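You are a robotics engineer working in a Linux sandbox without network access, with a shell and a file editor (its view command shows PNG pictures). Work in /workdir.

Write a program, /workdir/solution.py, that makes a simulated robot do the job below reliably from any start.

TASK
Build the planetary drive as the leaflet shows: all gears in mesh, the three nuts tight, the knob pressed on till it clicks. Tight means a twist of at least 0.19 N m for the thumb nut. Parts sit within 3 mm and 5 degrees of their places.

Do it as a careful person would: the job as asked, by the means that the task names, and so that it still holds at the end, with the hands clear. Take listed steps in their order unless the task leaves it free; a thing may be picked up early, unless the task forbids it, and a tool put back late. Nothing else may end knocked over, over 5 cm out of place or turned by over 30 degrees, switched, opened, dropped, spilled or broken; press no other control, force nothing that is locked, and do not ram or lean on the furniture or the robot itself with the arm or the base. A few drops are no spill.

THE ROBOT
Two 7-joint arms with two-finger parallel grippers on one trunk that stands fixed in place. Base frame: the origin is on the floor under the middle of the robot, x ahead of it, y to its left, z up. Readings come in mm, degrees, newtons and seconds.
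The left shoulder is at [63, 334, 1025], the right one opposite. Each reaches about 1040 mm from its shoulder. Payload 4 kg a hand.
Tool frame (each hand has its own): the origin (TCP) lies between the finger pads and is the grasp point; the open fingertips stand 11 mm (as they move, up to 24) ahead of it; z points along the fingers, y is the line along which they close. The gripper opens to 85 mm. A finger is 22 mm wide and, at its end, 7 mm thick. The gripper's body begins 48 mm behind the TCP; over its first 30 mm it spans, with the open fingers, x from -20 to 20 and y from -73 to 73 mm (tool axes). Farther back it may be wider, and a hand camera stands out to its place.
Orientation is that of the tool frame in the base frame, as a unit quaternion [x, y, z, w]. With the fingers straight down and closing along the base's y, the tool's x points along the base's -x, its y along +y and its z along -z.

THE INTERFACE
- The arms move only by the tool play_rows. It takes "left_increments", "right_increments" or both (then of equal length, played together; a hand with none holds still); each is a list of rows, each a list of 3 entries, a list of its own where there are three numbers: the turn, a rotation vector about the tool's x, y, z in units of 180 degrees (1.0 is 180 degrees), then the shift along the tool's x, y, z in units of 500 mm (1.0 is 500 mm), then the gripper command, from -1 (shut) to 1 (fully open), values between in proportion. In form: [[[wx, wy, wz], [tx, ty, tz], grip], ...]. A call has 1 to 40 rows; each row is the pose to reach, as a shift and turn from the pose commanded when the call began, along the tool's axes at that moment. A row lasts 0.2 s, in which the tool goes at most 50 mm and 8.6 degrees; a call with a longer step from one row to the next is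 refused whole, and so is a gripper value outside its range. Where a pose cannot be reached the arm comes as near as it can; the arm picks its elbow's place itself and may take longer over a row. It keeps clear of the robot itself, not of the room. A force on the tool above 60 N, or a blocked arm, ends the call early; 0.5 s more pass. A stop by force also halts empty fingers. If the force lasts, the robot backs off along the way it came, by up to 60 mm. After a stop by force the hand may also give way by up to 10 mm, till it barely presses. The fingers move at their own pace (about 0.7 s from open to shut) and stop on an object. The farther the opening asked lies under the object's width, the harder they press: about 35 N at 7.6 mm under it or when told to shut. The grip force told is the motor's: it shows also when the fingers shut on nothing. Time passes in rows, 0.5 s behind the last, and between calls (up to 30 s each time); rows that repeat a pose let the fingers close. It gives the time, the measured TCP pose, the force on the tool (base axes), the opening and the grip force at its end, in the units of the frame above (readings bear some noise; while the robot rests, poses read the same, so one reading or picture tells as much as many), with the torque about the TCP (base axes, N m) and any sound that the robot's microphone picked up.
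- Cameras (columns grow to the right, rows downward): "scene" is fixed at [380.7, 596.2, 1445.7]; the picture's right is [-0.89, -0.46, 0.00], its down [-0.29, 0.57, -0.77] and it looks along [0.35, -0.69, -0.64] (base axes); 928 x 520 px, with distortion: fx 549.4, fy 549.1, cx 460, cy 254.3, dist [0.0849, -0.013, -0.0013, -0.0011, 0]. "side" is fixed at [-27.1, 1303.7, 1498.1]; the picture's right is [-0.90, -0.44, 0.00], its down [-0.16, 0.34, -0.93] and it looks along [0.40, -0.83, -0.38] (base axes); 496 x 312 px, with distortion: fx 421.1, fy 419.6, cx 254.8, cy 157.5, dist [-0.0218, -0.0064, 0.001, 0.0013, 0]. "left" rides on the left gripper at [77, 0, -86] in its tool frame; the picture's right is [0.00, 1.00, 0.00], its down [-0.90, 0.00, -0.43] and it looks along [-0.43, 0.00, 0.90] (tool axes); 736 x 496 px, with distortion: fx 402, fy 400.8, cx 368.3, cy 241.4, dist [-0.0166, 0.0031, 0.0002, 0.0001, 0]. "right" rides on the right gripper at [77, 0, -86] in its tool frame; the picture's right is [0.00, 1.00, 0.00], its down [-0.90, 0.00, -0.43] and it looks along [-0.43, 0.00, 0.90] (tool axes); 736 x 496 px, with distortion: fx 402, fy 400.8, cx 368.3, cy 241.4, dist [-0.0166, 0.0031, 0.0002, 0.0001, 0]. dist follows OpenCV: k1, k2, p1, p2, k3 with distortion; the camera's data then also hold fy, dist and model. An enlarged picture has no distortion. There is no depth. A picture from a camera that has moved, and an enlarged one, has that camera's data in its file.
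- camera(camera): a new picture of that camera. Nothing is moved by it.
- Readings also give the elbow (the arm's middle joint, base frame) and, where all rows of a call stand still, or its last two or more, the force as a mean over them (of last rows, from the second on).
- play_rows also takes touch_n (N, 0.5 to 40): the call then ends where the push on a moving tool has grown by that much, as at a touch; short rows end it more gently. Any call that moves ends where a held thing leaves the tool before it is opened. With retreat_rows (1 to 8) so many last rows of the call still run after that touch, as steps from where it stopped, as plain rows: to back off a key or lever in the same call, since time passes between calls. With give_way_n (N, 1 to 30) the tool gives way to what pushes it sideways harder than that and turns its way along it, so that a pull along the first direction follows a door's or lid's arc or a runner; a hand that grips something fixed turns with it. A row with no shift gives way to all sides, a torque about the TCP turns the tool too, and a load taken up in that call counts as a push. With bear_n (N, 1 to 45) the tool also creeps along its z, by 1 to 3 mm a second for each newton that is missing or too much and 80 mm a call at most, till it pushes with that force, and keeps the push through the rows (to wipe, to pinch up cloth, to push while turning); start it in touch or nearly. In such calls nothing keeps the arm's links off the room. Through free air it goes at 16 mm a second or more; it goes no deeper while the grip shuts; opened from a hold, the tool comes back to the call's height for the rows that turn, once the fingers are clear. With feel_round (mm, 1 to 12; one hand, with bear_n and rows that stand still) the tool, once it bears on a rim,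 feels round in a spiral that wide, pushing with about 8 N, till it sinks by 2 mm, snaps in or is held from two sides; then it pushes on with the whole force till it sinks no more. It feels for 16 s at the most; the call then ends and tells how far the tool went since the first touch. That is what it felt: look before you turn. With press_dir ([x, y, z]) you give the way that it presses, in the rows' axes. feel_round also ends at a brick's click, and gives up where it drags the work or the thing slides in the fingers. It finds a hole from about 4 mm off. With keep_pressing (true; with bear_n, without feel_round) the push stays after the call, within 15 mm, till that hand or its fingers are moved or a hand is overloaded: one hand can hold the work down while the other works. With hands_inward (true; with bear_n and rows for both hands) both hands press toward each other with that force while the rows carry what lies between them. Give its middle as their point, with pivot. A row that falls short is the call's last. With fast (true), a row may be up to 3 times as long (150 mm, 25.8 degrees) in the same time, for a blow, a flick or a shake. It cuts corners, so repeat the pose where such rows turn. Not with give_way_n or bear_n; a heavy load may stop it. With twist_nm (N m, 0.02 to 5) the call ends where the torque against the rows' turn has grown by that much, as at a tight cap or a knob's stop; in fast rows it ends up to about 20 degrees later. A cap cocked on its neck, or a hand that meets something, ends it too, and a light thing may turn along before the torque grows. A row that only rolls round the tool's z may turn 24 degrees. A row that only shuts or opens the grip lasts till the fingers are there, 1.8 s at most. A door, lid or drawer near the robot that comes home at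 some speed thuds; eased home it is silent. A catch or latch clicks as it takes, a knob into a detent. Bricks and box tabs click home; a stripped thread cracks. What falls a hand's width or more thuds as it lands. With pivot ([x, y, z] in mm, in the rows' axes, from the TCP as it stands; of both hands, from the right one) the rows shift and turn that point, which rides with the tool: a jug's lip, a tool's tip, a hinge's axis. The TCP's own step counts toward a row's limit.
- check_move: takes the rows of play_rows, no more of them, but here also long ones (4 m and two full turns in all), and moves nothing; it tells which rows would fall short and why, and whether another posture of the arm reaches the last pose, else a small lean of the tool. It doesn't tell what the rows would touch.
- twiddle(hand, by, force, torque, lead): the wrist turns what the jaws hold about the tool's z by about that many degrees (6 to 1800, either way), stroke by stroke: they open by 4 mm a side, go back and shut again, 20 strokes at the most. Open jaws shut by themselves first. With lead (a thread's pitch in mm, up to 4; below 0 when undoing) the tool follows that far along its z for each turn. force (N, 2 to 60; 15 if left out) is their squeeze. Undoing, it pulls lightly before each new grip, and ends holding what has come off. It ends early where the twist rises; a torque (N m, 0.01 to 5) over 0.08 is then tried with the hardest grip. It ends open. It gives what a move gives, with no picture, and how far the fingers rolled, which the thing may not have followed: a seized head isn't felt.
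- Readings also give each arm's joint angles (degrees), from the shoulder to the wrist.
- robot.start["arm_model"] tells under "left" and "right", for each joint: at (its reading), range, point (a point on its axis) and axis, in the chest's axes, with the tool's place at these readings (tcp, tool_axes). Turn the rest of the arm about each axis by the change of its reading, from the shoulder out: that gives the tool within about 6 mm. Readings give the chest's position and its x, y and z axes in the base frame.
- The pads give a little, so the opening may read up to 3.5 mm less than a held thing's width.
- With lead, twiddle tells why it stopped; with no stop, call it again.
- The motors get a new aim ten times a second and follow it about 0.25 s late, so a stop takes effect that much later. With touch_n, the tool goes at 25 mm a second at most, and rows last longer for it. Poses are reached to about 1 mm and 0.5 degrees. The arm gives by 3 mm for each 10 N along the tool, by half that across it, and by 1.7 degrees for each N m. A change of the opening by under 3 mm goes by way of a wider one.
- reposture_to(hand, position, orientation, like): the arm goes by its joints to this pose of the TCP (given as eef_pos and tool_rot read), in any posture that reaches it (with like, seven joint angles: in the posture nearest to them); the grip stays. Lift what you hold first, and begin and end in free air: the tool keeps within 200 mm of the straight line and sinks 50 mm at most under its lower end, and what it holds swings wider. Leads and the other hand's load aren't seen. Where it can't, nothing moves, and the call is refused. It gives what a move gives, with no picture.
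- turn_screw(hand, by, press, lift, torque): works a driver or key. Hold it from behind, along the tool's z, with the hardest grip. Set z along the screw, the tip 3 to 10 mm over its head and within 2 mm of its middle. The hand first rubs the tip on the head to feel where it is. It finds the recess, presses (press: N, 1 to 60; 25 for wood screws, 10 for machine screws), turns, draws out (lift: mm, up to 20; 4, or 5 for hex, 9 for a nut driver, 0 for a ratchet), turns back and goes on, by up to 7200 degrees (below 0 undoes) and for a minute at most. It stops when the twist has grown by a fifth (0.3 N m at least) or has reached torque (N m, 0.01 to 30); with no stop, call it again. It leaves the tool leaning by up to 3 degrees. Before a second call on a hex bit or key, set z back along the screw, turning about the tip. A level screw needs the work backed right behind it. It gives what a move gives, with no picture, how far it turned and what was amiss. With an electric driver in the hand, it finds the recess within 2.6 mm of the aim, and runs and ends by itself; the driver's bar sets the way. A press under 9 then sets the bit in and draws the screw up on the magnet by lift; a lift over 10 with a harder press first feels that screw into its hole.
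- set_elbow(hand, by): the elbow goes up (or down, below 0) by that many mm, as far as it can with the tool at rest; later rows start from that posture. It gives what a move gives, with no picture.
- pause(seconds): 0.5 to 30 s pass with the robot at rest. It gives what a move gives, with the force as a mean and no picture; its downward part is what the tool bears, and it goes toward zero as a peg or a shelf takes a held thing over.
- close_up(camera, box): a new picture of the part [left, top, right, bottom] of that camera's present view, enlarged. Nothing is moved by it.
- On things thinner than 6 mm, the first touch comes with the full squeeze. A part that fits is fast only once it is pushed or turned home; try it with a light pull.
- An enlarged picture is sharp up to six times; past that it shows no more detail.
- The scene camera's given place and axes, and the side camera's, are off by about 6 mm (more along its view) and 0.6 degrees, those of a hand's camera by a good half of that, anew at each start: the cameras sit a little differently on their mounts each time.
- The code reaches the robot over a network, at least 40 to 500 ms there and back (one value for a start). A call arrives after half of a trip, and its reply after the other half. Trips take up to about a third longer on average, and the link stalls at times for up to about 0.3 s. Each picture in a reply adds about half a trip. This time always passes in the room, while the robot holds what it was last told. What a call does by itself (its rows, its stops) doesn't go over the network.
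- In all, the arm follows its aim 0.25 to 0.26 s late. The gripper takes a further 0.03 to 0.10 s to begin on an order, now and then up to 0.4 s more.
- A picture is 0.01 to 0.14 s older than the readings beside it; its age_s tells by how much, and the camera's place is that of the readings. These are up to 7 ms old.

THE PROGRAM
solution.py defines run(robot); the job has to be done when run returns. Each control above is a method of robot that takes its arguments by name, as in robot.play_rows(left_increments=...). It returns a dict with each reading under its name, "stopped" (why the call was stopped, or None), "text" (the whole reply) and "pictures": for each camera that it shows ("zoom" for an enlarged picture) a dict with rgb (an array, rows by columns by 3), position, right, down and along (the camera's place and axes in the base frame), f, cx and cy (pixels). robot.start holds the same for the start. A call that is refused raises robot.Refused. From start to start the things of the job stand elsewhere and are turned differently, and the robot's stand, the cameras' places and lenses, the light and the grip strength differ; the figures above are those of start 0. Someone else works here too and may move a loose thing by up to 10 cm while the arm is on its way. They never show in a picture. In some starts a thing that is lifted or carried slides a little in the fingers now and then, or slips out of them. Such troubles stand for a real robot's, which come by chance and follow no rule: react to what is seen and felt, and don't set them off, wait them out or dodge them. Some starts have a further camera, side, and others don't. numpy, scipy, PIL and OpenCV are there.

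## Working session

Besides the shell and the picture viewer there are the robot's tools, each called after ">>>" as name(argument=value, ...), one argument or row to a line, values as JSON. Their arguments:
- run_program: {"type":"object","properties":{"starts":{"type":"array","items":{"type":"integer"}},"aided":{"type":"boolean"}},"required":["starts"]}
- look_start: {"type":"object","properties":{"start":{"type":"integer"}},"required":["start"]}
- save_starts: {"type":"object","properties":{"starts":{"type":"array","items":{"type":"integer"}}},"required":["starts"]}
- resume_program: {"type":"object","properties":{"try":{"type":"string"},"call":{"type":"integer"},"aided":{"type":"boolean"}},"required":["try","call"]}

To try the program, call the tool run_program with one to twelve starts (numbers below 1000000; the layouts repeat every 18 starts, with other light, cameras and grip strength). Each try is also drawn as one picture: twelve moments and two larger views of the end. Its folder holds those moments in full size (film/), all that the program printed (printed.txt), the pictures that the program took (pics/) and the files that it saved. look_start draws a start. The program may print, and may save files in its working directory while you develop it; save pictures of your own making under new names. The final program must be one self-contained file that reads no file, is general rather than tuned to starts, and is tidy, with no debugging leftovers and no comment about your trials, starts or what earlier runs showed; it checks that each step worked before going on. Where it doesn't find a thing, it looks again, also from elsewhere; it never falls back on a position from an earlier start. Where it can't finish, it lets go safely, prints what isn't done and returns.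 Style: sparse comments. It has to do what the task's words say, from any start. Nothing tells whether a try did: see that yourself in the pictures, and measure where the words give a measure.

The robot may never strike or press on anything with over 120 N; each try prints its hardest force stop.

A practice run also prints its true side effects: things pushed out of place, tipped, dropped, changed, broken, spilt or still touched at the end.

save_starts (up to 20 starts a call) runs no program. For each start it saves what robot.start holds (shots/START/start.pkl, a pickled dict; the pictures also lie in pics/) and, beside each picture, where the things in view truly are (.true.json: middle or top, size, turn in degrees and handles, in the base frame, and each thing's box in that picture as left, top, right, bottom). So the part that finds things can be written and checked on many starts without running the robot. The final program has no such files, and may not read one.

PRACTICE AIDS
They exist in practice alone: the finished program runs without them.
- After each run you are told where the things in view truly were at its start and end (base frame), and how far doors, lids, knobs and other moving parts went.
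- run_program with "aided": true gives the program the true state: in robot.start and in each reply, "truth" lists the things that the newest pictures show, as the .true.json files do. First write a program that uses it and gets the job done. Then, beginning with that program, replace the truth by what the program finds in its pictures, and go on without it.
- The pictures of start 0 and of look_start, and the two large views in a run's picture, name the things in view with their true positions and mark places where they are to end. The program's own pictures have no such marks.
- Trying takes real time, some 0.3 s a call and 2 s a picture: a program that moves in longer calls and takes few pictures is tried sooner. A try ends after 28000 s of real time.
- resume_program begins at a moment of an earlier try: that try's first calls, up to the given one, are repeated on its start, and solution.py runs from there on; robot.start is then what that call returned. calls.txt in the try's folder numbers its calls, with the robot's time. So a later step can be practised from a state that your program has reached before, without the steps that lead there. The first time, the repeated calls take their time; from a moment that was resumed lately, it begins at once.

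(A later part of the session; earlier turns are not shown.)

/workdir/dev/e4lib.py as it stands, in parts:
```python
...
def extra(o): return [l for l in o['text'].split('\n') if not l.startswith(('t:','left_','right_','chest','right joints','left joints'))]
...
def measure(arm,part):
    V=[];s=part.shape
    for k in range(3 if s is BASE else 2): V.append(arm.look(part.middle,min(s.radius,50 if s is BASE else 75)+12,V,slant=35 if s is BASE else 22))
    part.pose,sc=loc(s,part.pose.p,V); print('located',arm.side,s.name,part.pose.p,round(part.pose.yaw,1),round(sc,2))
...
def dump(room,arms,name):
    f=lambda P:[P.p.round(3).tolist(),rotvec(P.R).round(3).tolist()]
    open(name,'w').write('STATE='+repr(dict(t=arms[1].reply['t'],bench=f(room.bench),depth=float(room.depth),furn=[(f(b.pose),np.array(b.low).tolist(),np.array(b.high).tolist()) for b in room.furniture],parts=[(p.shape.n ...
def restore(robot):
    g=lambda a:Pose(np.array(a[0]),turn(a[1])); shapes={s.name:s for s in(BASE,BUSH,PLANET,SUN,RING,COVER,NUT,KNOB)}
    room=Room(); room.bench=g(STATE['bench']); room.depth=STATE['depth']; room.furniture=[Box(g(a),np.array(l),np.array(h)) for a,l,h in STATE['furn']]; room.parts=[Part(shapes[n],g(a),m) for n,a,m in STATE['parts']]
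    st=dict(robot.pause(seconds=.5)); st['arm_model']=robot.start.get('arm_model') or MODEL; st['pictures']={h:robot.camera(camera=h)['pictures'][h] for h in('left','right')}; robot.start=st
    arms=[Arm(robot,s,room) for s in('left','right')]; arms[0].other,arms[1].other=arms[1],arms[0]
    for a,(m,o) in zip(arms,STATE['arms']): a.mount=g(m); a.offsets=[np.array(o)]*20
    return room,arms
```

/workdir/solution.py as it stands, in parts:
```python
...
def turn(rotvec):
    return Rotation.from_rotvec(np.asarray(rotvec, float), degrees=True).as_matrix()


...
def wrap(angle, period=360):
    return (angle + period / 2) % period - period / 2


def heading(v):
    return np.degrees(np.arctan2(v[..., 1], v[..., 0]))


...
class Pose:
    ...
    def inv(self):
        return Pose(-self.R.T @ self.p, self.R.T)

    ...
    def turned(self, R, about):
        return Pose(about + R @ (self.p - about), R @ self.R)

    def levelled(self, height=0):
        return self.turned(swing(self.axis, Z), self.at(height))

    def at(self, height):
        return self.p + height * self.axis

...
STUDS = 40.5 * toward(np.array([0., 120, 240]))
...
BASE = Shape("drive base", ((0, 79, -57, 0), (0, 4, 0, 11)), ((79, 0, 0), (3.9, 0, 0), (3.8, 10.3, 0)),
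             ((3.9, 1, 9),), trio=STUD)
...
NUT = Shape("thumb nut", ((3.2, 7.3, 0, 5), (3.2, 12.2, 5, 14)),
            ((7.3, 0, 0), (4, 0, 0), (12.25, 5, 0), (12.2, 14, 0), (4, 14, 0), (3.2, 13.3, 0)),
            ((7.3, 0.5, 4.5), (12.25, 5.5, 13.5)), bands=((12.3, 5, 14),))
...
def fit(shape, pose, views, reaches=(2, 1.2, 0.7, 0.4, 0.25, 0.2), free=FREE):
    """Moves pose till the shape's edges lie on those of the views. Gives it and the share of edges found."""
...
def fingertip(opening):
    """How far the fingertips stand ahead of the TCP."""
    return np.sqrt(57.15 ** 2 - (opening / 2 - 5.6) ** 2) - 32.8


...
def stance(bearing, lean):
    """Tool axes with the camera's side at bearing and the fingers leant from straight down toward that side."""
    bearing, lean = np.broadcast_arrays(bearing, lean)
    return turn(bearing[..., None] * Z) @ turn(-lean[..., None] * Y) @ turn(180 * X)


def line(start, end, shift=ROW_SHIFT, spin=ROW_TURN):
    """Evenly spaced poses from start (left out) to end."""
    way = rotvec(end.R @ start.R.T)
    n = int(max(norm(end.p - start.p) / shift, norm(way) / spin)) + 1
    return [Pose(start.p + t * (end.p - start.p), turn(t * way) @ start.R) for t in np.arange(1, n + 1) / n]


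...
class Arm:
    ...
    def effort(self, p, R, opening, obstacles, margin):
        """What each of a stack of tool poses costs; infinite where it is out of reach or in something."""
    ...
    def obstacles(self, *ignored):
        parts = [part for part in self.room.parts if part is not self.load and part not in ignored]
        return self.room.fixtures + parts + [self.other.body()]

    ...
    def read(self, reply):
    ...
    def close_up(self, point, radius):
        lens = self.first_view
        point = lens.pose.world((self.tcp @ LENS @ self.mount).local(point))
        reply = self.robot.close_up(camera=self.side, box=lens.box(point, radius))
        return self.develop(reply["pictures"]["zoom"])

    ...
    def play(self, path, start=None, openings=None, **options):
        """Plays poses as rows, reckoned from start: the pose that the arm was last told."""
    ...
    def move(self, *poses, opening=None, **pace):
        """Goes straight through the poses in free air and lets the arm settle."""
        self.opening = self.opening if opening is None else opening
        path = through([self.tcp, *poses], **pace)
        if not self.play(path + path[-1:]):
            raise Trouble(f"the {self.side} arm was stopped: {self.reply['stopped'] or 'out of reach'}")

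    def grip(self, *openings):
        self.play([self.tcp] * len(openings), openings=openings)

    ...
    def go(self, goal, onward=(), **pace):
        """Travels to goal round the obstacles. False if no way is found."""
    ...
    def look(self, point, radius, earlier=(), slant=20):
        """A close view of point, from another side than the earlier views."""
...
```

View /workdir/start0/pics/000_scene.png

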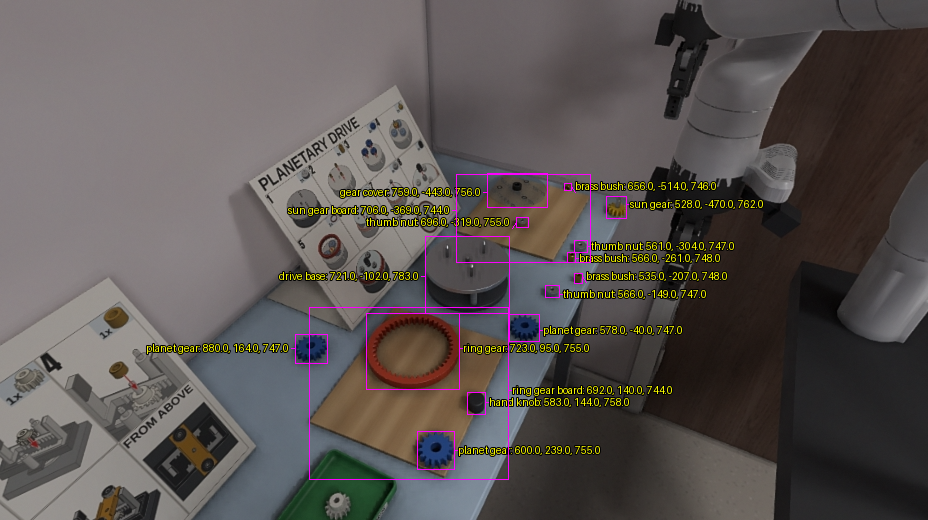

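View /workdir/runs/006_start15/film.png

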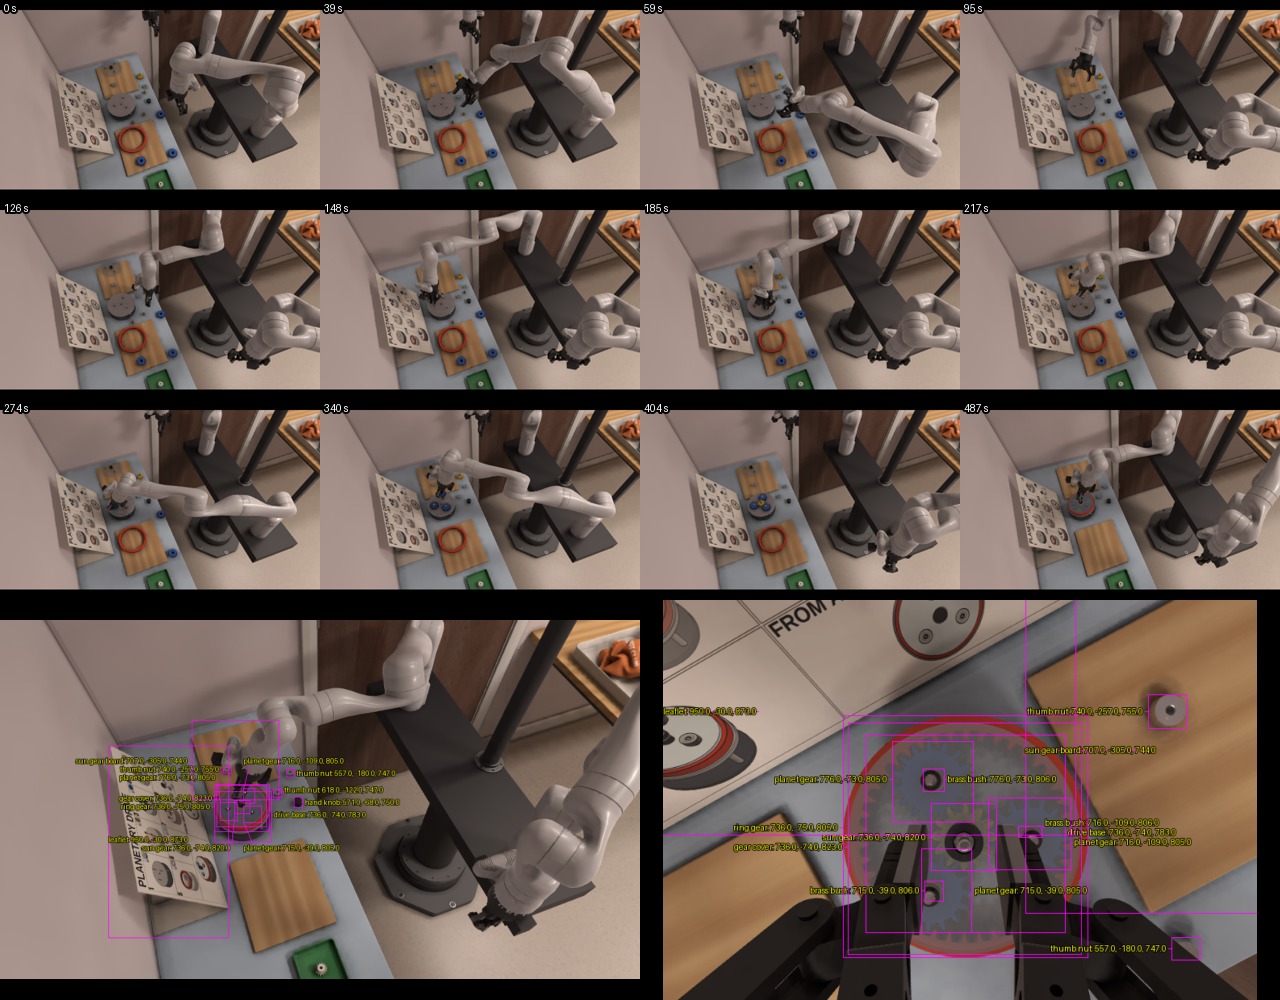

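```bash
cd /workdir && ls runs/006_start15/pics | tail -12; python3 -c "
import pickle
s=pickle.load(open('shots/15/start.pkl','rb'))
print(s.keys()); print(s['arm_model']['left'])
print(s['text'][:1500])"; cat dev/e3.py; cat dev/mont.py
```

```text
276_zoom.json
276_zoom.png
278_zoom.json
278_zoom.png
280_zoom.json
280_zoom.png
283_zoom.json
283_zoom.png
285_zoom.json
285_zoom.png
290_zoom.json
290_zoom.png
dict_keys(['stopped', 'text', 't', 'left_eef_pos', 'left_tool_rot', 'left_wrist_force', 'left_moment', 'left_gripper_width', 'left_finger_force', 'left_joint angles', 'left_elbow', 'right_eef_pos', 'right_tool_rot', 'right_wrist_force', 'right_moment', 'right_gripper_width', 'right_finger_force', 'right_joint angles', 'right_elbow', 'chest position', 'chest axes', 'pictures', 'arm_model'])
{'at': [-15.37, 35.85, -62.87, 74.94, 31.44, 87.3, 135.9], 'range': [[-175.0, 175.0], [-126.0, 126.0], [-175.0, 175.0], [2.0, 145.0], [-175.0, 175.0], [-117.0, 117.0], [-175.0, 175.0]], 'point': [[60.0, 330.0, -128.4], [58.6, 335.2, 0.0], [175.7, 374.0, 170.5], [290.8, 402.6, 344.4], [436.9, 254.0, 337.8], [513.0, 180.4, 332.8], [512.8, 180.3, 165.4]], 'axis': [[0.0, 0.0, -1.0], [-0.2651, 0.9642, 0.0], [0.5647, 0.1552, 0.8106], [0.5747, 0.6309, -0.5212], [0.7187, -0.6937, -0.0473], [0.6945, 0.7195, -0.0002], [-0.0003, 0.0, -1.0]], 'slides': [False, False, False, False, False, False, False], 'tcp': [512.7, 180.3, 23.3], 'tool_axes': [[-1.0, -0.0019, 0.0003], [-0.0019, 1.0, 0.0], [-0.0003, 0.0, -1.0]]}
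t: 0.0
left_eef_pos: [512.5, 180.3, 1048.0]
left_tool_rot: [-0.001, 1.0, 0.0, 0.0]
left_wrist_force: [0.5, -0.1, 0.0]
left_moment: [0.0, 0.05, 0.01]
left_gripper_width: 85.0
left_finger_force: 0.1
left_joint angles: [-15.4, 35.8, -62.9, 74.9, 31.4, 87.3, 135.9]
left_elbow: [289.4, 402.8, 1369.0]
right_eef_pos: [448.7, -306.2, 1067.2]
right_tool_rot: [0.0, 1.0, 0.0, 0.0]
right_wrist_force: [0.6, 0.6, 0.4]
right_moment: [0.0, 0.01, 0.02]
right_gripper_width: 85.3
right_finger_force: 0.0
right_joint angles: [-40.3, 20.4, -61.1, 88.7, 18.0, 81.5, 158.1]
right_elbow: [164.0, -426.7, 1419.6]
chest position: [-0.2, 0.0, 1024.8]
chest axes: [[1.0, 0.0, 0.0], [0.0, 1.0, 0.0], [0.0, 0.0, 1.0]]
import pickle,time
def pack(arm,v): return dict(rgb=cv2.imencode('.png',v.rgb)[1],given=(v.given.p,v.given.R),pose=(v.pose.p,v.pose.R),focal=v.focal,centre=v.centre,dist=v.dist,side=arm.side,width=arm.width)
def run(robot):
    np.set_printoptions(precision=2,suppress=True,linewidth=200)
    room=Room(); ring=room.sketch(View(robot.start['pictures']['scene']))
    arms=[Arm(robot,s,room) for s in('left','right')]; arms[0].other,arms[1].other=arms[1],arms[0]
    D=dict(survey=[],close=[],cloud=[],truth=robot.start['truth'],bench=(room.bench.p,room.bench.R),depth=room.depth)
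    shapes={s.name:s for s in(BASE,BUSH,PLANET,SUN,RING,COVER,NUT,KNOB)}
    near=lambda p:min(arms,key=lambda a:norm(a.shoulder-p))
    try:
        arms[1].park()
        for arm in arms:
            t=time.time()
            target=room.bench.world([270,440+(90 if arm.side=='left' else -30),30])
            if norm(target-arm.shoulder)>900: continue
            solo=norm(target-arm.other.shoulder)>1000
            views,cloud=arm.calibrate(target); print(arm.side,len(views),arm.mount.p,rotvec(arm.mount.R),np.mean(arm.offsets,0),np.std(arm.offsets,0),arm.reply['t'],round(time.time()-t))
            D['cloud'].append(cloud); D['survey']+=[pack(arm,v) for v in views]
            for u,v in [(100,130),(400,120),(100,400),(100,700),(400,760),(200,900)]:
                pt=room.bench.world([u,v,0])
                if near(pt) is arm or solo:
                    p,R,cost,eyes=arm.viewpoints(pt,(330,400),(-12,0,12)); cost+=(angle_between(eyes-pt,Z)/15)**2
                    try: arm.go_to_best(p,R,cost,'x'); D['survey'].append(pack(arm,arm.picture()))
                    except Trouble as e: print(u,v,e)
            old=room.furniture
            room.furniture=[Box(room.bench,(0,0,0),(room.depth,3000,45)),Box(room.bench@Pose(325*X,turn(-55*Y)),(0,190,-500),(500,650,0)),Box(room.bench@Pose(300*X,turn(-55*Y)),(0,850,-500),(500,1650,0))]
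            room.parts=[Part(BASE,Pose(np.array(t['centre'])+20*Z)) for t in D['truth'] if t['name']=='drive base']
            for t in sorted([t for t in D['truth'] if t['name'] in shapes],key=lambda t:room.bench.local(t['centre'])[1]):
                pt=np.array(t['centre'])
                if near(pt) is arm or solo or t['name']=='drive base':
                    s=shapes[t['name']]; V=[]
                    if s is BASE: pt=pt+20*Z
                    try:
                        for k in range(3 if t['tilt'] or s is BASE else 2): V.append(arm.look(pt,min(s.radius,60)+14,V,slant=35 if s is BASE else 22))
                    except Trouble as e: print(t['name'],pt,e)
                    D['close'].append((t,[pack(arm,v) for v in V]))
            print('done',arm.reply['t'],[l for l in arm.reply['text'].split('\n') if 'so far' in l]); arm.park(); room.furniture=old
    finally: pickle.dump(D,open('data.pkl','wb'))
import sys,cv2,numpy as np
# mont.py out cols width files...
out,cols,w=sys.argv[1],int(sys.argv[2]),int(sys.argv[3])
ims=[]
for f in sys.argv[4:]:
    i=cv2.imread(f); i=cv2.resize(i,(w,int(i.shape[0]*w/i.shape[1])),interpolation=cv2.INTER_AREA)
    cv2.putText(i,f.split('/')[-1],(4,14),0,0.45,(0,255,255),1); ims.append(i)
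rows=[]
for k in range(0,len(ims),cols):
    r=ims[k:k+cols]; h=max(i.shape[0] for i in r)
    r=[cv2.copyMakeBorder(i,0,h-i.shape[0],0,0,0) for i in r]+[np.zeros((h,w,3),np.uint8)]*(cols-len(r))
    rows.append(np.hstack(r))
cv2.imwrite(out,np.vstack(rows))
```

```bash
cd /workdir && python3 -c "
import pickle
s=pickle.load(open('shots/15/start.pkl','rb'))
open('dev/model15.py','w').write('MODEL='+repr(s['arm_model'])+'\n')"
cat > dev/e5.py <<'EOF'
def run(robot):
    print(list(robot.start.keys()))
    room,arms=restore(robot); L,A=arms
    get=lambda s:[p for p in room.parts if p.shape is s]
    base=get(BASE)[0]; B=base.pose
    part=get(NUT)[0]; measure(A,part); s=NUT
    seat=B@Pose(STUDS[2]+20.3*Z)
    R=stance(heading(seat.p-A.shoulder)+0.,0.)
    T=Pose(part.pose.p+(6+fingertip(24.5))*Z,R)
    A.opening=36; room.parts.remove(part)
    assert A.go(T+45*Z,[T]); A.move(T+20*Z); A.move(T,shift=8)
    A.grip(28,23,0,0); print('width',A.width)
    A.load=part; A.hold=A.tcp.inv()@part.pose; room.parts.append(part)
    A.move(A.tcp+40*Z,shift=15)
    def inhand(tag=''):
        g0=A.tcp@A.hold; v=A.close_up(g0.at(7),24)
        P,sc=fit(s,g0,[v]); A.hold=A.tcp.inv()@P; print(tag,'nut-seat',P.p-seat.p,'tilt',round(P.tilt,1),round(sc,2)); return P
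    inhand()
    place=Pose(seat.p,(A.tcp@A.hold).levelled().R)
    T=place@A.hold.inv()
    assert A.go(T+40*Z,[T]); inhand(); A.move(place@A.hold.inv()+14*Z); inhand()
    T=place@A.hold.inv()
    A.play(line(A.tcp,T+-2*Z,shift=1),touch_n=4); print('down',A.tcp.p-T.p,A.force,A.moment,extra(A.reply)); inhand()
    A.read(robot.pause(seconds=1)); print(A.reply['text'])
    for k in range(8):
        A.read(robot.twiddle(hand='right',by=360,force=15,torque=0.25,lead=1.0)); print(k,A.reply['t'],A.tcp.p-T.p,A.force,A.moment,A.width,A.reply['stopped'],extra(A.reply))
        v=A.close_up(seat.at(12),24)
        P,sc=max([fit(s,seat+h*Z,[v],free=(2,)) for h in range(0,11,2)],key=lambda r:r[1]); print('   nut',P.p-seat.p,round(sc,2))
        if A.reply['stopped']: break
    A.opening=36; A.move(A.tcp+50*Z,shift=15)
    part.pose=P; part.mounted=True
    V=[]
    for k in range(2): V.append(A.look(part.middle,30,V,slant=60))
    dump(room,arms,'state.py')
EOF
cat src/*.py dev/e4lib.py runs/006_start15/state.py dev/model15.py dev/e5.py > solution.py
```

```text
(no output)
```

>>> resume_program(
  try="006_start15",
  call=251,
  aided=true,
)

```text
start 15: the program ran to its end; ended at 740 s after 39 calls; force stops 0; side effects: none; picture: runs/007_start15/film.png
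truly, at the start (base frame, mm): drive base middle [736.0, -74.0, 783.0], turned -89.0 degrees; brass bush middle [629.0, 7.0, 748.0], turned 111.0 degrees; planet gear middle [729.0, 269.0, 755.0], turned -125.0 degrees; brass bush middle [575.0, -138.0, 748.0], turned -6.0 degrees; planet gear middle [536.0, 44.0, 747.0], turned -49.0 degrees; brass bush middle [705.0, 36.0, 748.0], turned 110.0 degrees; planet gear middle [560.0, 285.0, 747.0], turned -174.0 degrees; sun gear middle [561.0, -268.0, 762.0], turned -161.0 degrees; ring gear middle [735.0, 138.0, 755.0], turned -90.0 degrees; gear cover middle [720.0, -400.0, 756.0], turned 135.0 degrees; thumb nut middle [618.0, -122.0, 747.0], turned -40.0 degrees; thumb nut middle [557.0, -180.0, 747.0], turned -89.0 degrees; thumb nut middle [740.0, -257.0, 755.0], turned -82.0 degrees; hand knob middle [571.0, -68.0, 750.0], turned 55.0 degrees; ring gear board middle [707.0, 185.0, 744.0], turned -90.0 degrees; new pinion middle [677.0, 410.0, 754.0], turned -90.0 degrees
truly, at the end (base frame, mm): drive base middle [736.0, -74.0, 783.0], turned -89.0 degrees; brass bush middle [776.0, -74.0, 806.0], turned 13.0 degrees; planet gear middle [776.0, -73.0, 805.0], turned -71.0 degrees; brass bush middle [715.0, -39.0, 806.0], turned -8.0 degrees; planet gear middle [715.0, -39.0, 805.0], turned 26.0 degrees; brass bush middle [716.0, -109.0, 806.0], turned 112.0 degrees; planet gear middle [716.0, -109.0, 805.0], turned 120.0 degrees; sun gear middle [735.0, -74.0, 820.0], turned -120.0 degrees; ring gear middle [735.0, -75.0, 805.0], turned -46.0 degrees; gear cover middle [735.0, -74.0, 823.0], turned 151.0 degrees; thumb nut middle [716.0, -109.0, 826.0], turned -60.0 degrees; thumb nut middle [557.0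, -180.0, 747.0], turned -89.0 degrees; thumb nut middle [740.0, -257.0, 755.0], turned -82.0 degrees; hand knob middle [571.0, -68.0, 750.0], turned 55.0 degrees; sun gear board middle [707.0, -305.0, 744.0], turned -90.0 degrees; leaflet middle [950.0, -30.0, 873.0], turned -89.0 degrees
n', 'chest axes', '1.46 times; it has an f, cx and cy of its own', 'truth', 'pictures', 'arm_model']
located right thumb nut [ 618.59 -122.62  741.74] -0.0 0.65
width 25.0
 nut-seat [-98.85 -13.79 -39.1 ] tilt 0.6 0.77
 nut-seat [ 1.32  0.12 40.78] tilt 0.8 0.77
 nut-seat [-0.21 -0.15 14.15] tilt 0.1 0.79
down [-0.39 -0.07  7.49] [ 1.  -0.4  0.3] [-0.03  0.01  0.  ] ["stopped in row 8 (right hand): the force on the tool changed by as much as was asked; the commanded pose now lies on the row's line, as far along as the tool got"]
 nut-seat [-0.03 -0.31  7.06] tilt 1.0 0.8
t: 515.8
left_eef_pos: [347.8, 495.9, 1012.5]
left_tool_rot: [-0.705, 0.709, 0.001, -0.001]
left_wrist_force: [-0.4, -0.1, 0.9]
left_mean force: [0.15, -0.07, 0.11]
left_moment: [0.05, -0.01, 0.04]
left_gripper_width: 22.5
left_finger_force: 0.1
left_joint angles: [-41.7, 6.4, -12.9, 106.5, 1.6, 67.5, 118.6]
left_elbow: [91.1, 364.1, 1444.8]
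right_eef_pos: [716.3, -109.0, 856.5]
right_tool_rot: [0.987, 0.162, -0.008, 0.002]
right_wrist_force: [1.5, 0.5, 1.3]
right_mean force: [1.27, -0.53, 0.44]
right_moment: [-0.02, -0.04, 0.0]
right_gripper_width: 25.0
right_finger_force: 33.1
right_joint angles: [29.0, 69.1, 50.1, 30.6, -45.5, 91.1, 12.6]
right_elbow: [411.5, -147.9, 1173.4]
chest position: [-0.2, 0.0, 1024.8]
chest axes: [[1.0, 0.0, 0.0], [0.0, 1.0, 0.0], [0.0, 0.0, 1.0]]
0 547.9 [-0.19  0.02  7.49] [-0.2  -0.04 -0.12] [-0.02  0.02  0.04] 37.7 None ['fingers rolled: 360.0', 'strokes: 4']
   nut [0.   0.   6.57] 0.7
1 581.4 [-0.49 -0.19  6.99] [-0.13 -0.15  0.02] [-0.02 -0.02  0.  ] 37.7 None ['fingers rolled: 360.0', 'strokes: 4']
   nut [0.   0.   5.34] 0.76
2 614.8 [-0.68 -0.08  6.48] [ 0.03 -0.15 -0.08] [0.02 0.01 0.04] 37.3 None ['fingers rolled: 360.0', 'strokes: 4']
   nut [0.   0.   4.82] 0.74
3 648.2 [-0.49  0.13  5.58] [-0.05  0.04  0.16] [-0.03 -0.02  0.01] 37.3 None ['fingers rolled: 360.0', 'strokes: 4']
   nut [0.   0.   3.73] 0.74
4 682.6 [-0.78  0.13  3.28] [-0.03  0.2  -0.02] [ 0.   -0.01  0.02] 37.3 None ['fingers rolled: 360.0', 'strokes: 4']
   nut [0.   0.   2.54] 0.76
5 716.2 [-0.58  0.63  2.58] [-0.18  0.02  0.07] [-0.03  0.01  0.03] 37.3 None ['fingers rolled: 360.0', 'strokes: 4']
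   nut [0.   0.   1.69] 0.76
6 730.8 [-0.97  0.02  1.68] [-0.08  0.08  0.09] [ 0.    0.01 -0.04] 37.3 the twist at the wrist rose to the torque asked for ['fingers rolled: 27.0', 'strokes: 2', 'stopped: the twist at the wrist rose to the torque asked for']
   nut [0.   0.   1.93] 0.71
```

```bash
cd /workdir && head -3 runs/007_start15/printed.txt | cut -c1-600; ls runs/007_start15/pics/*.png | tail -20; python3 dev/mont.py tmp/a.png 2 700 $(ls runs/007_start15/pics/*.png | tail -2) $(ls runs/007_start15/pics/*.png | tail -11 | head -2); cat runs/007_start15/calls.txt | tail -42
```

```text
['stopped', 'text', 't', 'left_eef_pos', 'left_tool_rot', 'left_wrist_force', 'left_moment', 'left_gripper_width', 'left_finger_force', 'left_joint angles', 'left_elbow', 'right_eef_pos', 'right_tool_rot', 'right_wrist_force', 'right_moment', 'right_gripper_width', 'right_finger_force', 'right_joint angles', 'right_elbow', 'chest position', 'chest axes', '1.46 times; it has an f, cx and cy of its own', 'truth', 'pictures', 'arm_model']
located right thumb nut [ 618.59 -122.62  741.74] -0.0 0.65
width 25.0
runs/007_start15/pics/291_zoom.png
runs/007_start15/pics/293_left.png
runs/007_start15/pics/294_right.png
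runs/007_start15/pics/296_zoom.png
runs/007_start15/pics/298_zoom.png
runs/007_start15/pics/305_zoom.png
runs/007_start15/pics/307_zoom.png
runs/007_start15/pics/309_zoom.png
runs/007_start15/pics/311_zoom.png
runs/007_start15/pics/315_zoom.png
runs/007_start15/pics/318_zoom.png
runs/007_start15/pics/321_zoom.png
runs/007_start15/pics/324_zoom.png
runs/007_start15/pics/327_zoom.png
runs/007_start15/pics/329_zoom.png
runs/007_start15/pics/332_zoom.png
runs/007_start15/pics/335_zoom.png
runs/007_start15/pics/337_zoom.png
249 484.8 s play_rows
250 486.7 s play_rows
251 487.1 s close_up
252 488.6 s pause
253 489.1 s camera
254 489.7 s camera
255 492.2 s play_rows
256 492.6 s close_up
257 495.1 s play_rows
258 495.5 s close_up
259 497.8 s play_rows
260 499.2 s play_rows
261 500.9 s play_rows
262 503.2 s play_rows
263 504.9 s play_rows
264 505.4 s close_up
265 508.0 s play_rows
266 508.4 s close_up
267 510.1 s play_rows
268 510.6 s close_up
269 513.2 s play_rows
270 513.6 s close_up
271 515.8 s pause
272 547.9 s twiddle
273 548.3 s close_up
274 581.4 s twiddle
275 581.8 s close_up
276 614.8 s twiddle
277 615.2 s close_up
278 648.2 s twiddle
279 648.6 s close_up
280 682.6 s twiddle
281 683.1 s close_up
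282 716.2 s twiddle
283 716.6 s close_up
284 730.8 s twiddle
285 731.2 s close_up
286 733.4 s play_rows
287 735.6 s play_rows
288 736.0 s close_up
289 739.0 s play_rows
290 739.5 s close_up
```

View /workdir/tmp/a.png

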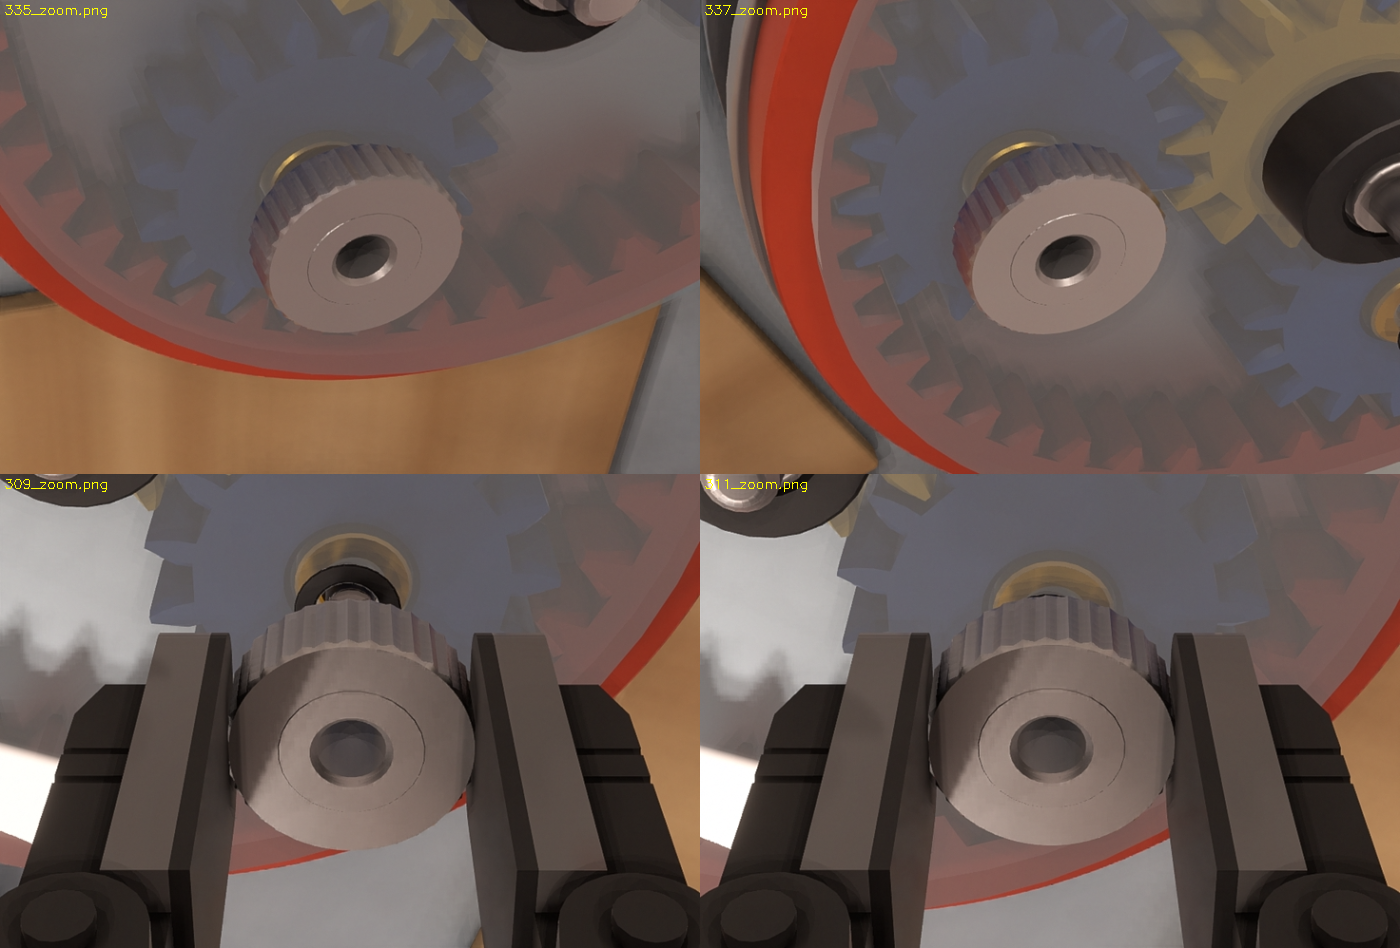

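```bash
cd /workdir && cat > dev/e6.py <<'EOF'
def run(robot):
    room,arms=restore(robot); L,A=arms
    get=lambda s:[p for p in room.parts if p.shape is s]
    base=get(BASE)[0]; B=base.pose
    seat=B@Pose(STUDS[2]+20.3*Z)
    def tq(n=4):
        r=[]
        for i in range(n):
            A.read(robot.pause(seconds=.5)); r.append((A.moment+np.cross(A.tcp.p-seat.p,A.force)/1000)[2])
        return np.round(r,2),round(np.mean(r),3)
    A.opening=37; print('zero',tq())
    A.grip(28,23,0,0); print(A.width,tq(),A.force)
    cmd=A.tcp; y0=heading(cmd.R[:,0])
    for k in range(16):
        nxt=cmd.turned(turn(-(2 if k<4 else 5 if k<10 else 8)*Z),seat.p)
        A.play([nxt,nxt],start=cmd); cmd=nxt; e=extra(A.reply)
        print(round(wrap(heading(A.tcp.R[:,0])-y0),1),tq(),A.force,A.width,e)
    A.grip(37,37)
    A.close_up(seat.at(12),24)
EOF
cat src/*.py dev/e4lib.py runs/006_start15/state.py dev/model15.py dev/e6.py > solution.py
```

```text
(no output)
```

>>> resume_program(
  try="007_start15",
  call=285,
  aided=true,
)

```text
start 15: the program ran to its end; ended at 863 s after 94 calls; force stops 0; side effects: none; picture: runs/008_start15/film.png
truly, at the start (base frame, mm): drive base middle [736.0, -74.0, 783.0], turned -89.0 degrees; brass bush middle [629.0, 7.0, 748.0], turned 111.0 degrees; planet gear middle [729.0, 269.0, 755.0], turned -125.0 degrees; brass bush middle [575.0, -138.0, 748.0], turned -6.0 degrees; planet gear middle [536.0, 44.0, 747.0], turned -49.0 degrees; brass bush middle [705.0, 36.0, 748.0], turned 110.0 degrees; planet gear middle [560.0, 285.0, 747.0], turned -174.0 degrees; sun gear middle [561.0, -268.0, 762.0], turned -161.0 degrees; ring gear middle [735.0, 138.0, 755.0], turned -90.0 degrees; gear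 cover middle [720.0, -400.0, 756.0], turned 135.0 degrees; thumb nut middle [618.0, -122.0, 747.0], turned -40.0 degrees; thumb nut middle [557.0, -180.0, 747.0], turned -89.0 degrees; thumb nut middle [740.0, -257.0, 755.0], turned -82.0 degrees; hand knob middle [571.0, -68.0, 750.0], turned 55.0 degrees; ring gear board middle [707.0, 185.0, 744.0], turned -90.0 degrees; new pinion middle [677.0, 410.0, 754.0], turned -90.0 degrees
truly, at the end (base frame, mm): drive base middle [736.0, -74.0, 783.0], turned -89.0 degrees; brass bush middle [776.0, -74.0, 806.0], turned 12.0 degrees; planet gear middle [776.0, -74.0, 805.0], turned -71.0 degrees; planet gear middle [715.0, -39.0, 805.0], turned 26.0 degrees; brass bush middle [716.0, -109.0, 806.0], turned 111.0 degrees; planet gear middle [716.0, -109.0, 805.0], turned 120.0 degrees; sun gear middle [735.0, -74.0, 820.0], turned -120.0 degrees; ring gear middle [735.0, -75.0, 805.0], turned -46.0 degrees; gear cover middle [736.0, -74.0, 823.0], turned 150.0 degrees; thumb nut middle [716.0, -109.0, 826.0], turned -74.0 degrees; thumb nut middle [557.0, -180.0, 747.0], turned -89.0 degrees; thumb nut middle [740.0, -257.0, 755.0], turned -82.0 degrees; hand knob middle [571.0, -68.0, 750.0], turned 55.0 degrees; sun gear board middle [707.0, -305.0, 744.0], turned -90.0 degrees; leaflet middle [950.0, -30.0, 873.0], turned -89.0 degrees; ring gear board middle [707.0, 185.0, 744.0], turned -90.0 degrees
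zero (array([ 0.02, -0.04,  0.01,  0.02]), np.float64(0.003))
23.8 (array([-0.03,  0.02, -0.01,  0.01]), np.float64(-0.003)) [ 0.22  0.   -0.08]
-1.6 (array([0.08, 0.04, 0.04, 0.09]), np.float64(0.063)) [ 0.05 -0.46 -0.07] 24.7 []
-3.8 (array([0.12, 0.11, 0.1 , 0.04]), np.float64(0.092)) [ 0.37 -0.16  0.43] 24.7 []
-5.5 (array([0.13, 0.1 , 0.12, 0.14]), np.float64(0.123)) [ 0.13 -0.08  0.49] 24.7 []
-7.5 (array([0.08, 0.06, 0.03, 0.04]), np.float64(0.052)) [0.49 0.07 0.06] 24.7 []
-12.3 (array([0.19, 0.11, 0.1 , 0.12]), np.float64(0.13)) [ 0.08 -0.07  0.08] 24.7 []
-17.2 (array([0.13, 0.2 , 0.15, 0.05]), np.float64(0.133)) [-0.57 -0.11  0.08] 24.7 []
-22.8 (array([0.09, 0.13, 0.19, 0.13]), np.float64(0.136)) [-1.28 -2.74  0.42] 24.7 []
-27.9 (array([ 0.06,  0.01, -0.05,  0.01]), np.float64(0.007)) [-0.29 -0.19 -0.43] 24.7 []
-32.7 (array([-0.02, -0.03, -0.13,  0.05]), np.float64(-0.033)) [ 0.06 -0.24 -0.26] 24.7 []
-37.8 (array([-0.08, -0.11,  0.04, -0.09]), np.float64(-0.06)) [-0.01  0.05 -0.54] 24.6 []
-45.5 (array([0.14, 0.18, 0.08, 0.14]), np.float64(0.134)) [ 2.79 -1.4  -0.85] 24.6 []
-53.5 (array([0.18, 0.1 , 0.06, 0.05]), np.float64(0.097)) [-1.03 -2.75 -0.36] 24.9 []
-61.9 (array([0.16, 0.1 , 0.04, 0.01]), np.float64(0.073)) [-0.53 -2.75 -0.42] 24.9 []
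-69.7 (array([ 0.05, -0.03, -0.01,  0.01]), np.float64(0.002)) [-0.12 -3.19 -0.32] 24.4 []
-77.4 (array([0.15, 0.18, 0.12, 0.14]), np.float64(0.146)) [-1.52 -3.27 -0.18] 24.4 []
-85.6 (array([0.17, 0.19, 0.15, 0.09]), np.float64(0.148)) [ 0.44 -3.21  0.03] 24.7 []
```

```bash
cd /workdir && cat > dev/e6.py <<'EOF'
def run(robot):
    room,arms=restore(robot); L,A=arms
    get=lambda s:[p for p in room.parts if p.shape is s]
    base=get(BASE)[0]; B=base.pose
    seat=B@Pose(STUDS[2]+20.3*Z)
    def tr():
        o=robot.camera(camera='right')
        return [(t['centre'],t['yaw']) for t in o['truth'] if t['name'] in('thumb nut','drive base') and t['centre'][2]>780]
    A.opening=37; print(tr())
    c0=Pose(np.r_[seat.p[:2],A.tcp.p[2]-1.5],A.tcp.R)
    for th in (.1,.15,.2,.25,.3,.35,.4,.5,.6):
        A.move(c0.turned(turn(30*Z),seat.p))
        A.grip(28,23,0,0); w=A.width; ff=A.reply['right_finger_force']
        cmd=A.tcp; y0=heading(cmd.R[:,0])
        A.play([cmd.turned(turn(-a*Z),seat.p) for a in range(4,61,4)],twist_nm=th)
        print(th,w,ff,round(wrap(heading(A.tcp.R[:,0])-y0),1),A.moment,A.force,A.width,[e[:110] for e in extra(A.reply)])
        A.grip(33,33); print('    ',tr())
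    A.close_up(seat.at(12),24)
EOF
cat src/*.py dev/e4lib.py runs/006_start15/state.py dev/model15.py dev/e6.py > solution.py
```

```text
(no output)
```

>>> resume_program(
  try="007_start15",
  call=283,
  aided=true,
)

```text
start 15: the program ran to its end; ended at 798 s after 50 calls; force stops 0; side effects: none; picture: runs/009_start15/film.png
truly, at the start (base frame, mm): drive base middle [736.0, -74.0, 783.0], turned -89.0 degrees; brass bush middle [629.0, 7.0, 748.0], turned 111.0 degrees; planet gear middle [729.0, 269.0, 755.0], turned -125.0 degrees; brass bush middle [575.0, -138.0, 748.0], turned -6.0 degrees; planet gear middle [536.0, 44.0, 747.0], turned -49.0 degrees; brass bush middle [705.0, 36.0, 748.0], turned 110.0 degrees; planet gear middle [560.0, 285.0, 747.0], turned -174.0 degrees; sun gear middle [561.0, -268.0, 762.0], turned -161.0 degrees; ring gear middle [735.0, 138.0, 755.0], turned -90.0 degrees; gear cover middle [720.0, -400.0, 756.0], turned 135.0 degrees; thumb nut middle [618.0, -122.0, 747.0], turned -40.0 degrees; thumb nut middle [557.0, -180.0, 747.0], turned -89.0 degrees; thumb nut middle [740.0, -257.0, 755.0], turned -82.0 degrees; hand knob middle [571.0, -68.0, 750.0], turned 55.0 degrees; ring gear board middle [707.0, 185.0, 744.0], turned -90.0 degrees; new pinion middle [677.0, 410.0, 754.0], turned -90.0 degrees
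truly, at the end (base frame, mm): drive base middle [736.0, -74.0, 783.0], turned -89.0 degrees; brass bush middle [776.0, -74.0, 806.0], turned 12.0 degrees; planet gear middle [776.0, -73.0, 805.0], turned -71.0 degrees; brass bush middle [715.0, -39.0, 806.0], turned -8.0 degrees; planet gear middle [715.0, -39.0, 805.0], turned 26.0 degrees; brass bush middle [716.0, -109.0, 806.0], turned 111.0 degrees; planet gear middle [716.0, -109.0, 805.0], turned 120.0 degrees; sun gear middle [735.0, -74.0, 820.0], turned -120.0 degrees; ring gear middle [735.0, -75.0, 805.0], turned -46.0 degrees; gear cover middle [736.0, -74.0, 823.0], turned 150.0 degrees; thumb nut middle [716.0, -109.0, 826.0], turned -74.0 degrees; thumb nut middle [557.0, -180.0, 747.0], turned -89.0 degrees; thumb nut middle [740.0, -257.0, 755.0], turned -82.0 degrees; hand knob middle [571.0, -68.0, 750.0], turned 55.0 degrees; sun gear board middle [707.0, -305.0, 744.0], turned -90.0 degrees; leaflet middle [950.0, -30.0, 873.0], turned -89.0 degrees
[([736.0, -74.0, 783.0], -89.0), ([716.0, -109.0, 826.0], -28.0)]
0.1 24.7 34.6 -11.1 [ 0.07  0.1  -0.06] [-0.8  1.1  0.8] 23.9 ['stopped in row 4 (right hand): the torque grew by the amount asked; the commanded pose is now the measured one']
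     [([736.0, -74.0, 783.0], -89.0), ([716.0, -109.0, 826.0], -39.0)]
0.15 25.0 34.0 -7.9 [-0.01 -0.11 -0.08] [-1.8  0.4 -0.5] 25.0 ['stopped in row 3 (right hand): the torque grew by the amount asked; the commanded pose is now the measured one']
     [([736.0, -74.0, 783.0], -89.0), ([716.0, -109.0, 826.0], -47.0)]
0.2 24.8 33.0 -7.0 [ 0.01 -0.05 -0.14] [-0.3  1.1 -0.2] 24.8 ['stopped in row 3 (right hand): the torque grew by the amount asked; the commanded pose is now the measured one']
     [([736.0, -74.0, 783.0], -89.0), ([716.0, -109.0, 826.0], -55.0)]
0.25 24.3 32.5 -9.5 [ 0.1  0.  -0.1] [-1.4  0.3  0.2] 24.3 ['stopped in row 3 (right hand): the torque grew by the amount asked; the commanded pose is now the measured one']
     [([736.0, -74.0, 783.0], -89.0), ([716.0, -109.0, 826.0], -65.0)]
0.3 25.0 32.6 -8.7 [ 0.   -0.06 -0.1 ] [-0.4  0.9 -0.1] 24.3 ['stopped in row 4 (right hand): the torque grew by the amount asked; the commanded pose is now the measured one']
     [([736.0, -74.0, 783.0], -89.0), ([716.0, -109.0, 826.0], -66.0)]
0.35 25.0 33.4 -11.0 [ 0.03  0.04 -0.1 ] [ 0.8  1.8 -0.2] 24.2 ['stopped in row 4 (right hand): the torque grew by the amount asked; the commanded pose is now the measured one']
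     [([736.0, -74.0, 783.0], -89.0), ([716.0, -109.0, 826.0], -66.0)]
0.4 25.1 33.5 -15.6 [ 0.11  0.04 -0.05] [-0.1  0.2  0.4] 24.3 ['stopped in row 5 (right hand): the torque grew by the amount asked; the commanded pose is now the measured one']
     [([736.0, -74.0, 783.0], -89.0), ([716.0, -109.0, 826.0], -69.0)]
0.5 24.8 35.0 -59.5 [0.1  0.03 0.21] [-0.5  2.5 -0.2] 24.8 []
     [([736.0, -74.0, 783.0], -89.0), ([716.0, -109.0, 826.0], -72.0)]
0.6 25.0 32.5 -59.8 [ 0.19 -0.03  0.22] [0.4 3.8 1.3] 25.0 []
     [([736.0, -74.0, 783.0], -89.0), ([716.0, -109.0, 826.0], -74.0)]
```

```bash
cd /workdir && cat > dev/e7.py <<'EOF'
def run(robot):
    room,arms=restore(robot); L,A=arms
    get=lambda s:[p for p in room.parts if p.shape is s]
    base=get(BASE)[0]; B=base.pose
    def tr():
        o=robot.camera(camera='right')
        return [(t['centre'],t['yaw']) for t in o['truth'] if t['name'] in('thumb nut','drive base') and t['centre'][2]>780 and t['centre'][0]>730]
    part=[p for p in get(NUT) if not p.mounted][0]; measure(A,part); s=NUT
    seat=B@Pose(STUDS[0]+21*Z)
    lean=20.
    b=np.arange(-180,180,15.)+heading(seat.p-A.shoulder)
    R=stance(b,lean); p=seat.p+6*Z-fingertip(25)*R[:,:,2]
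    print(A.effort(p,R,33,A.obstacles(),.5))
    R=stance(heading(seat.p-A.shoulder)+0.,lean)
    T=Pose(part.pose.p+6*Z-fingertip(24.5)*R[:,2],R)
    A.opening=36; room.parts.remove(part)
    assert A.go(T+45*Z,[T]); A.move(T+20*Z); A.move(T,shift=8)
    A.grip(28,23,0,0); print('width',A.width)
    A.load=part; A.hold=A.tcp.inv()@part.pose; room.parts.append(part)
    A.move(A.tcp+40*Z,shift=15)
    def inhand(tag=''):
        g0=A.tcp@A.hold; v=A.close_up(g0.at(7),24)
        P,sc=fit(s,g0,[v]); A.hold=A.tcp.inv()@P; print(tag,'nut-seat',P.p-seat.p,'tilt',round(P.tilt,1),round(sc,2)); return P
    inhand()
    place=Pose(seat.p,turn(55*Z)@(A.tcp@A.hold).levelled().R)
    T=place@A.hold.inv()
    assert A.go(T+40*Z,[T]+[T.turned(turn(-a*Z),seat.p) for a in range(10,111,10)]); inhand(); A.move(place@A.hold.inv()+14*Z); inhand()
    T=place@A.hold.inv()
    A.play(line(A.tcp,T+-2*Z,shift=1),touch_n=4); print('down',A.tcp.p-T.p,A.force,A.moment); P=inhand()
    T0=T+(A.tcp.p[2]-T.p[2]-0.7)*Z
    for k in range(24):
        path=[T0.turned(turn(-a*Z),seat.p)+(-a/360*Z) for a in np.linspace(0,110,15)]
        y0=heading(A.tcp.R[:,1])
        ok=A.play(path[1:]+path[-1:],twist_nm=.3)
        print(k,A.reply['t'],round(wrap(heading(A.tcp.R[:,1])-y0)),A.tcp.p-path[-1].p,A.force,A.moment,A.width,[e[:60] for e in extra(A.reply)])
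        if not ok:
            done=-wrap(heading(A.tcp.R[:,1])-y0); path=[T0.turned(turn(-a*Z),seat.p) for a in np.linspace(0,done,int(done/7)+2)]
            T0=T0+(-done/360*Z)
        else: T0=T0+(-110/360*Z)
        back=[A.tcp]*2+[Pose(np.r_[q.p[:2],T0.p[2]],q.R) for q in path[::-1]]+[T0]*4
        A.play(back,openings=[33]*(len(back)-3)+[26,0,0])
        print('     ',A.tcp.p-T0.p,A.force,A.width,tr() if k%4==0 or not ok else '')
        if not ok and done<15: break
    A.grip(33,33)
    A.opening=36; A.move(A.tcp+50*Z,shift=15)
    part.pose=seat; part.mounted=True; A.load=None
    dump(room,arms,'state.py')
EOF
cat src/*.py dev/e4lib.py runs/007_start15/state.py dev/model15.py dev/e7.py > solution.py
```

```text
(no output)
```

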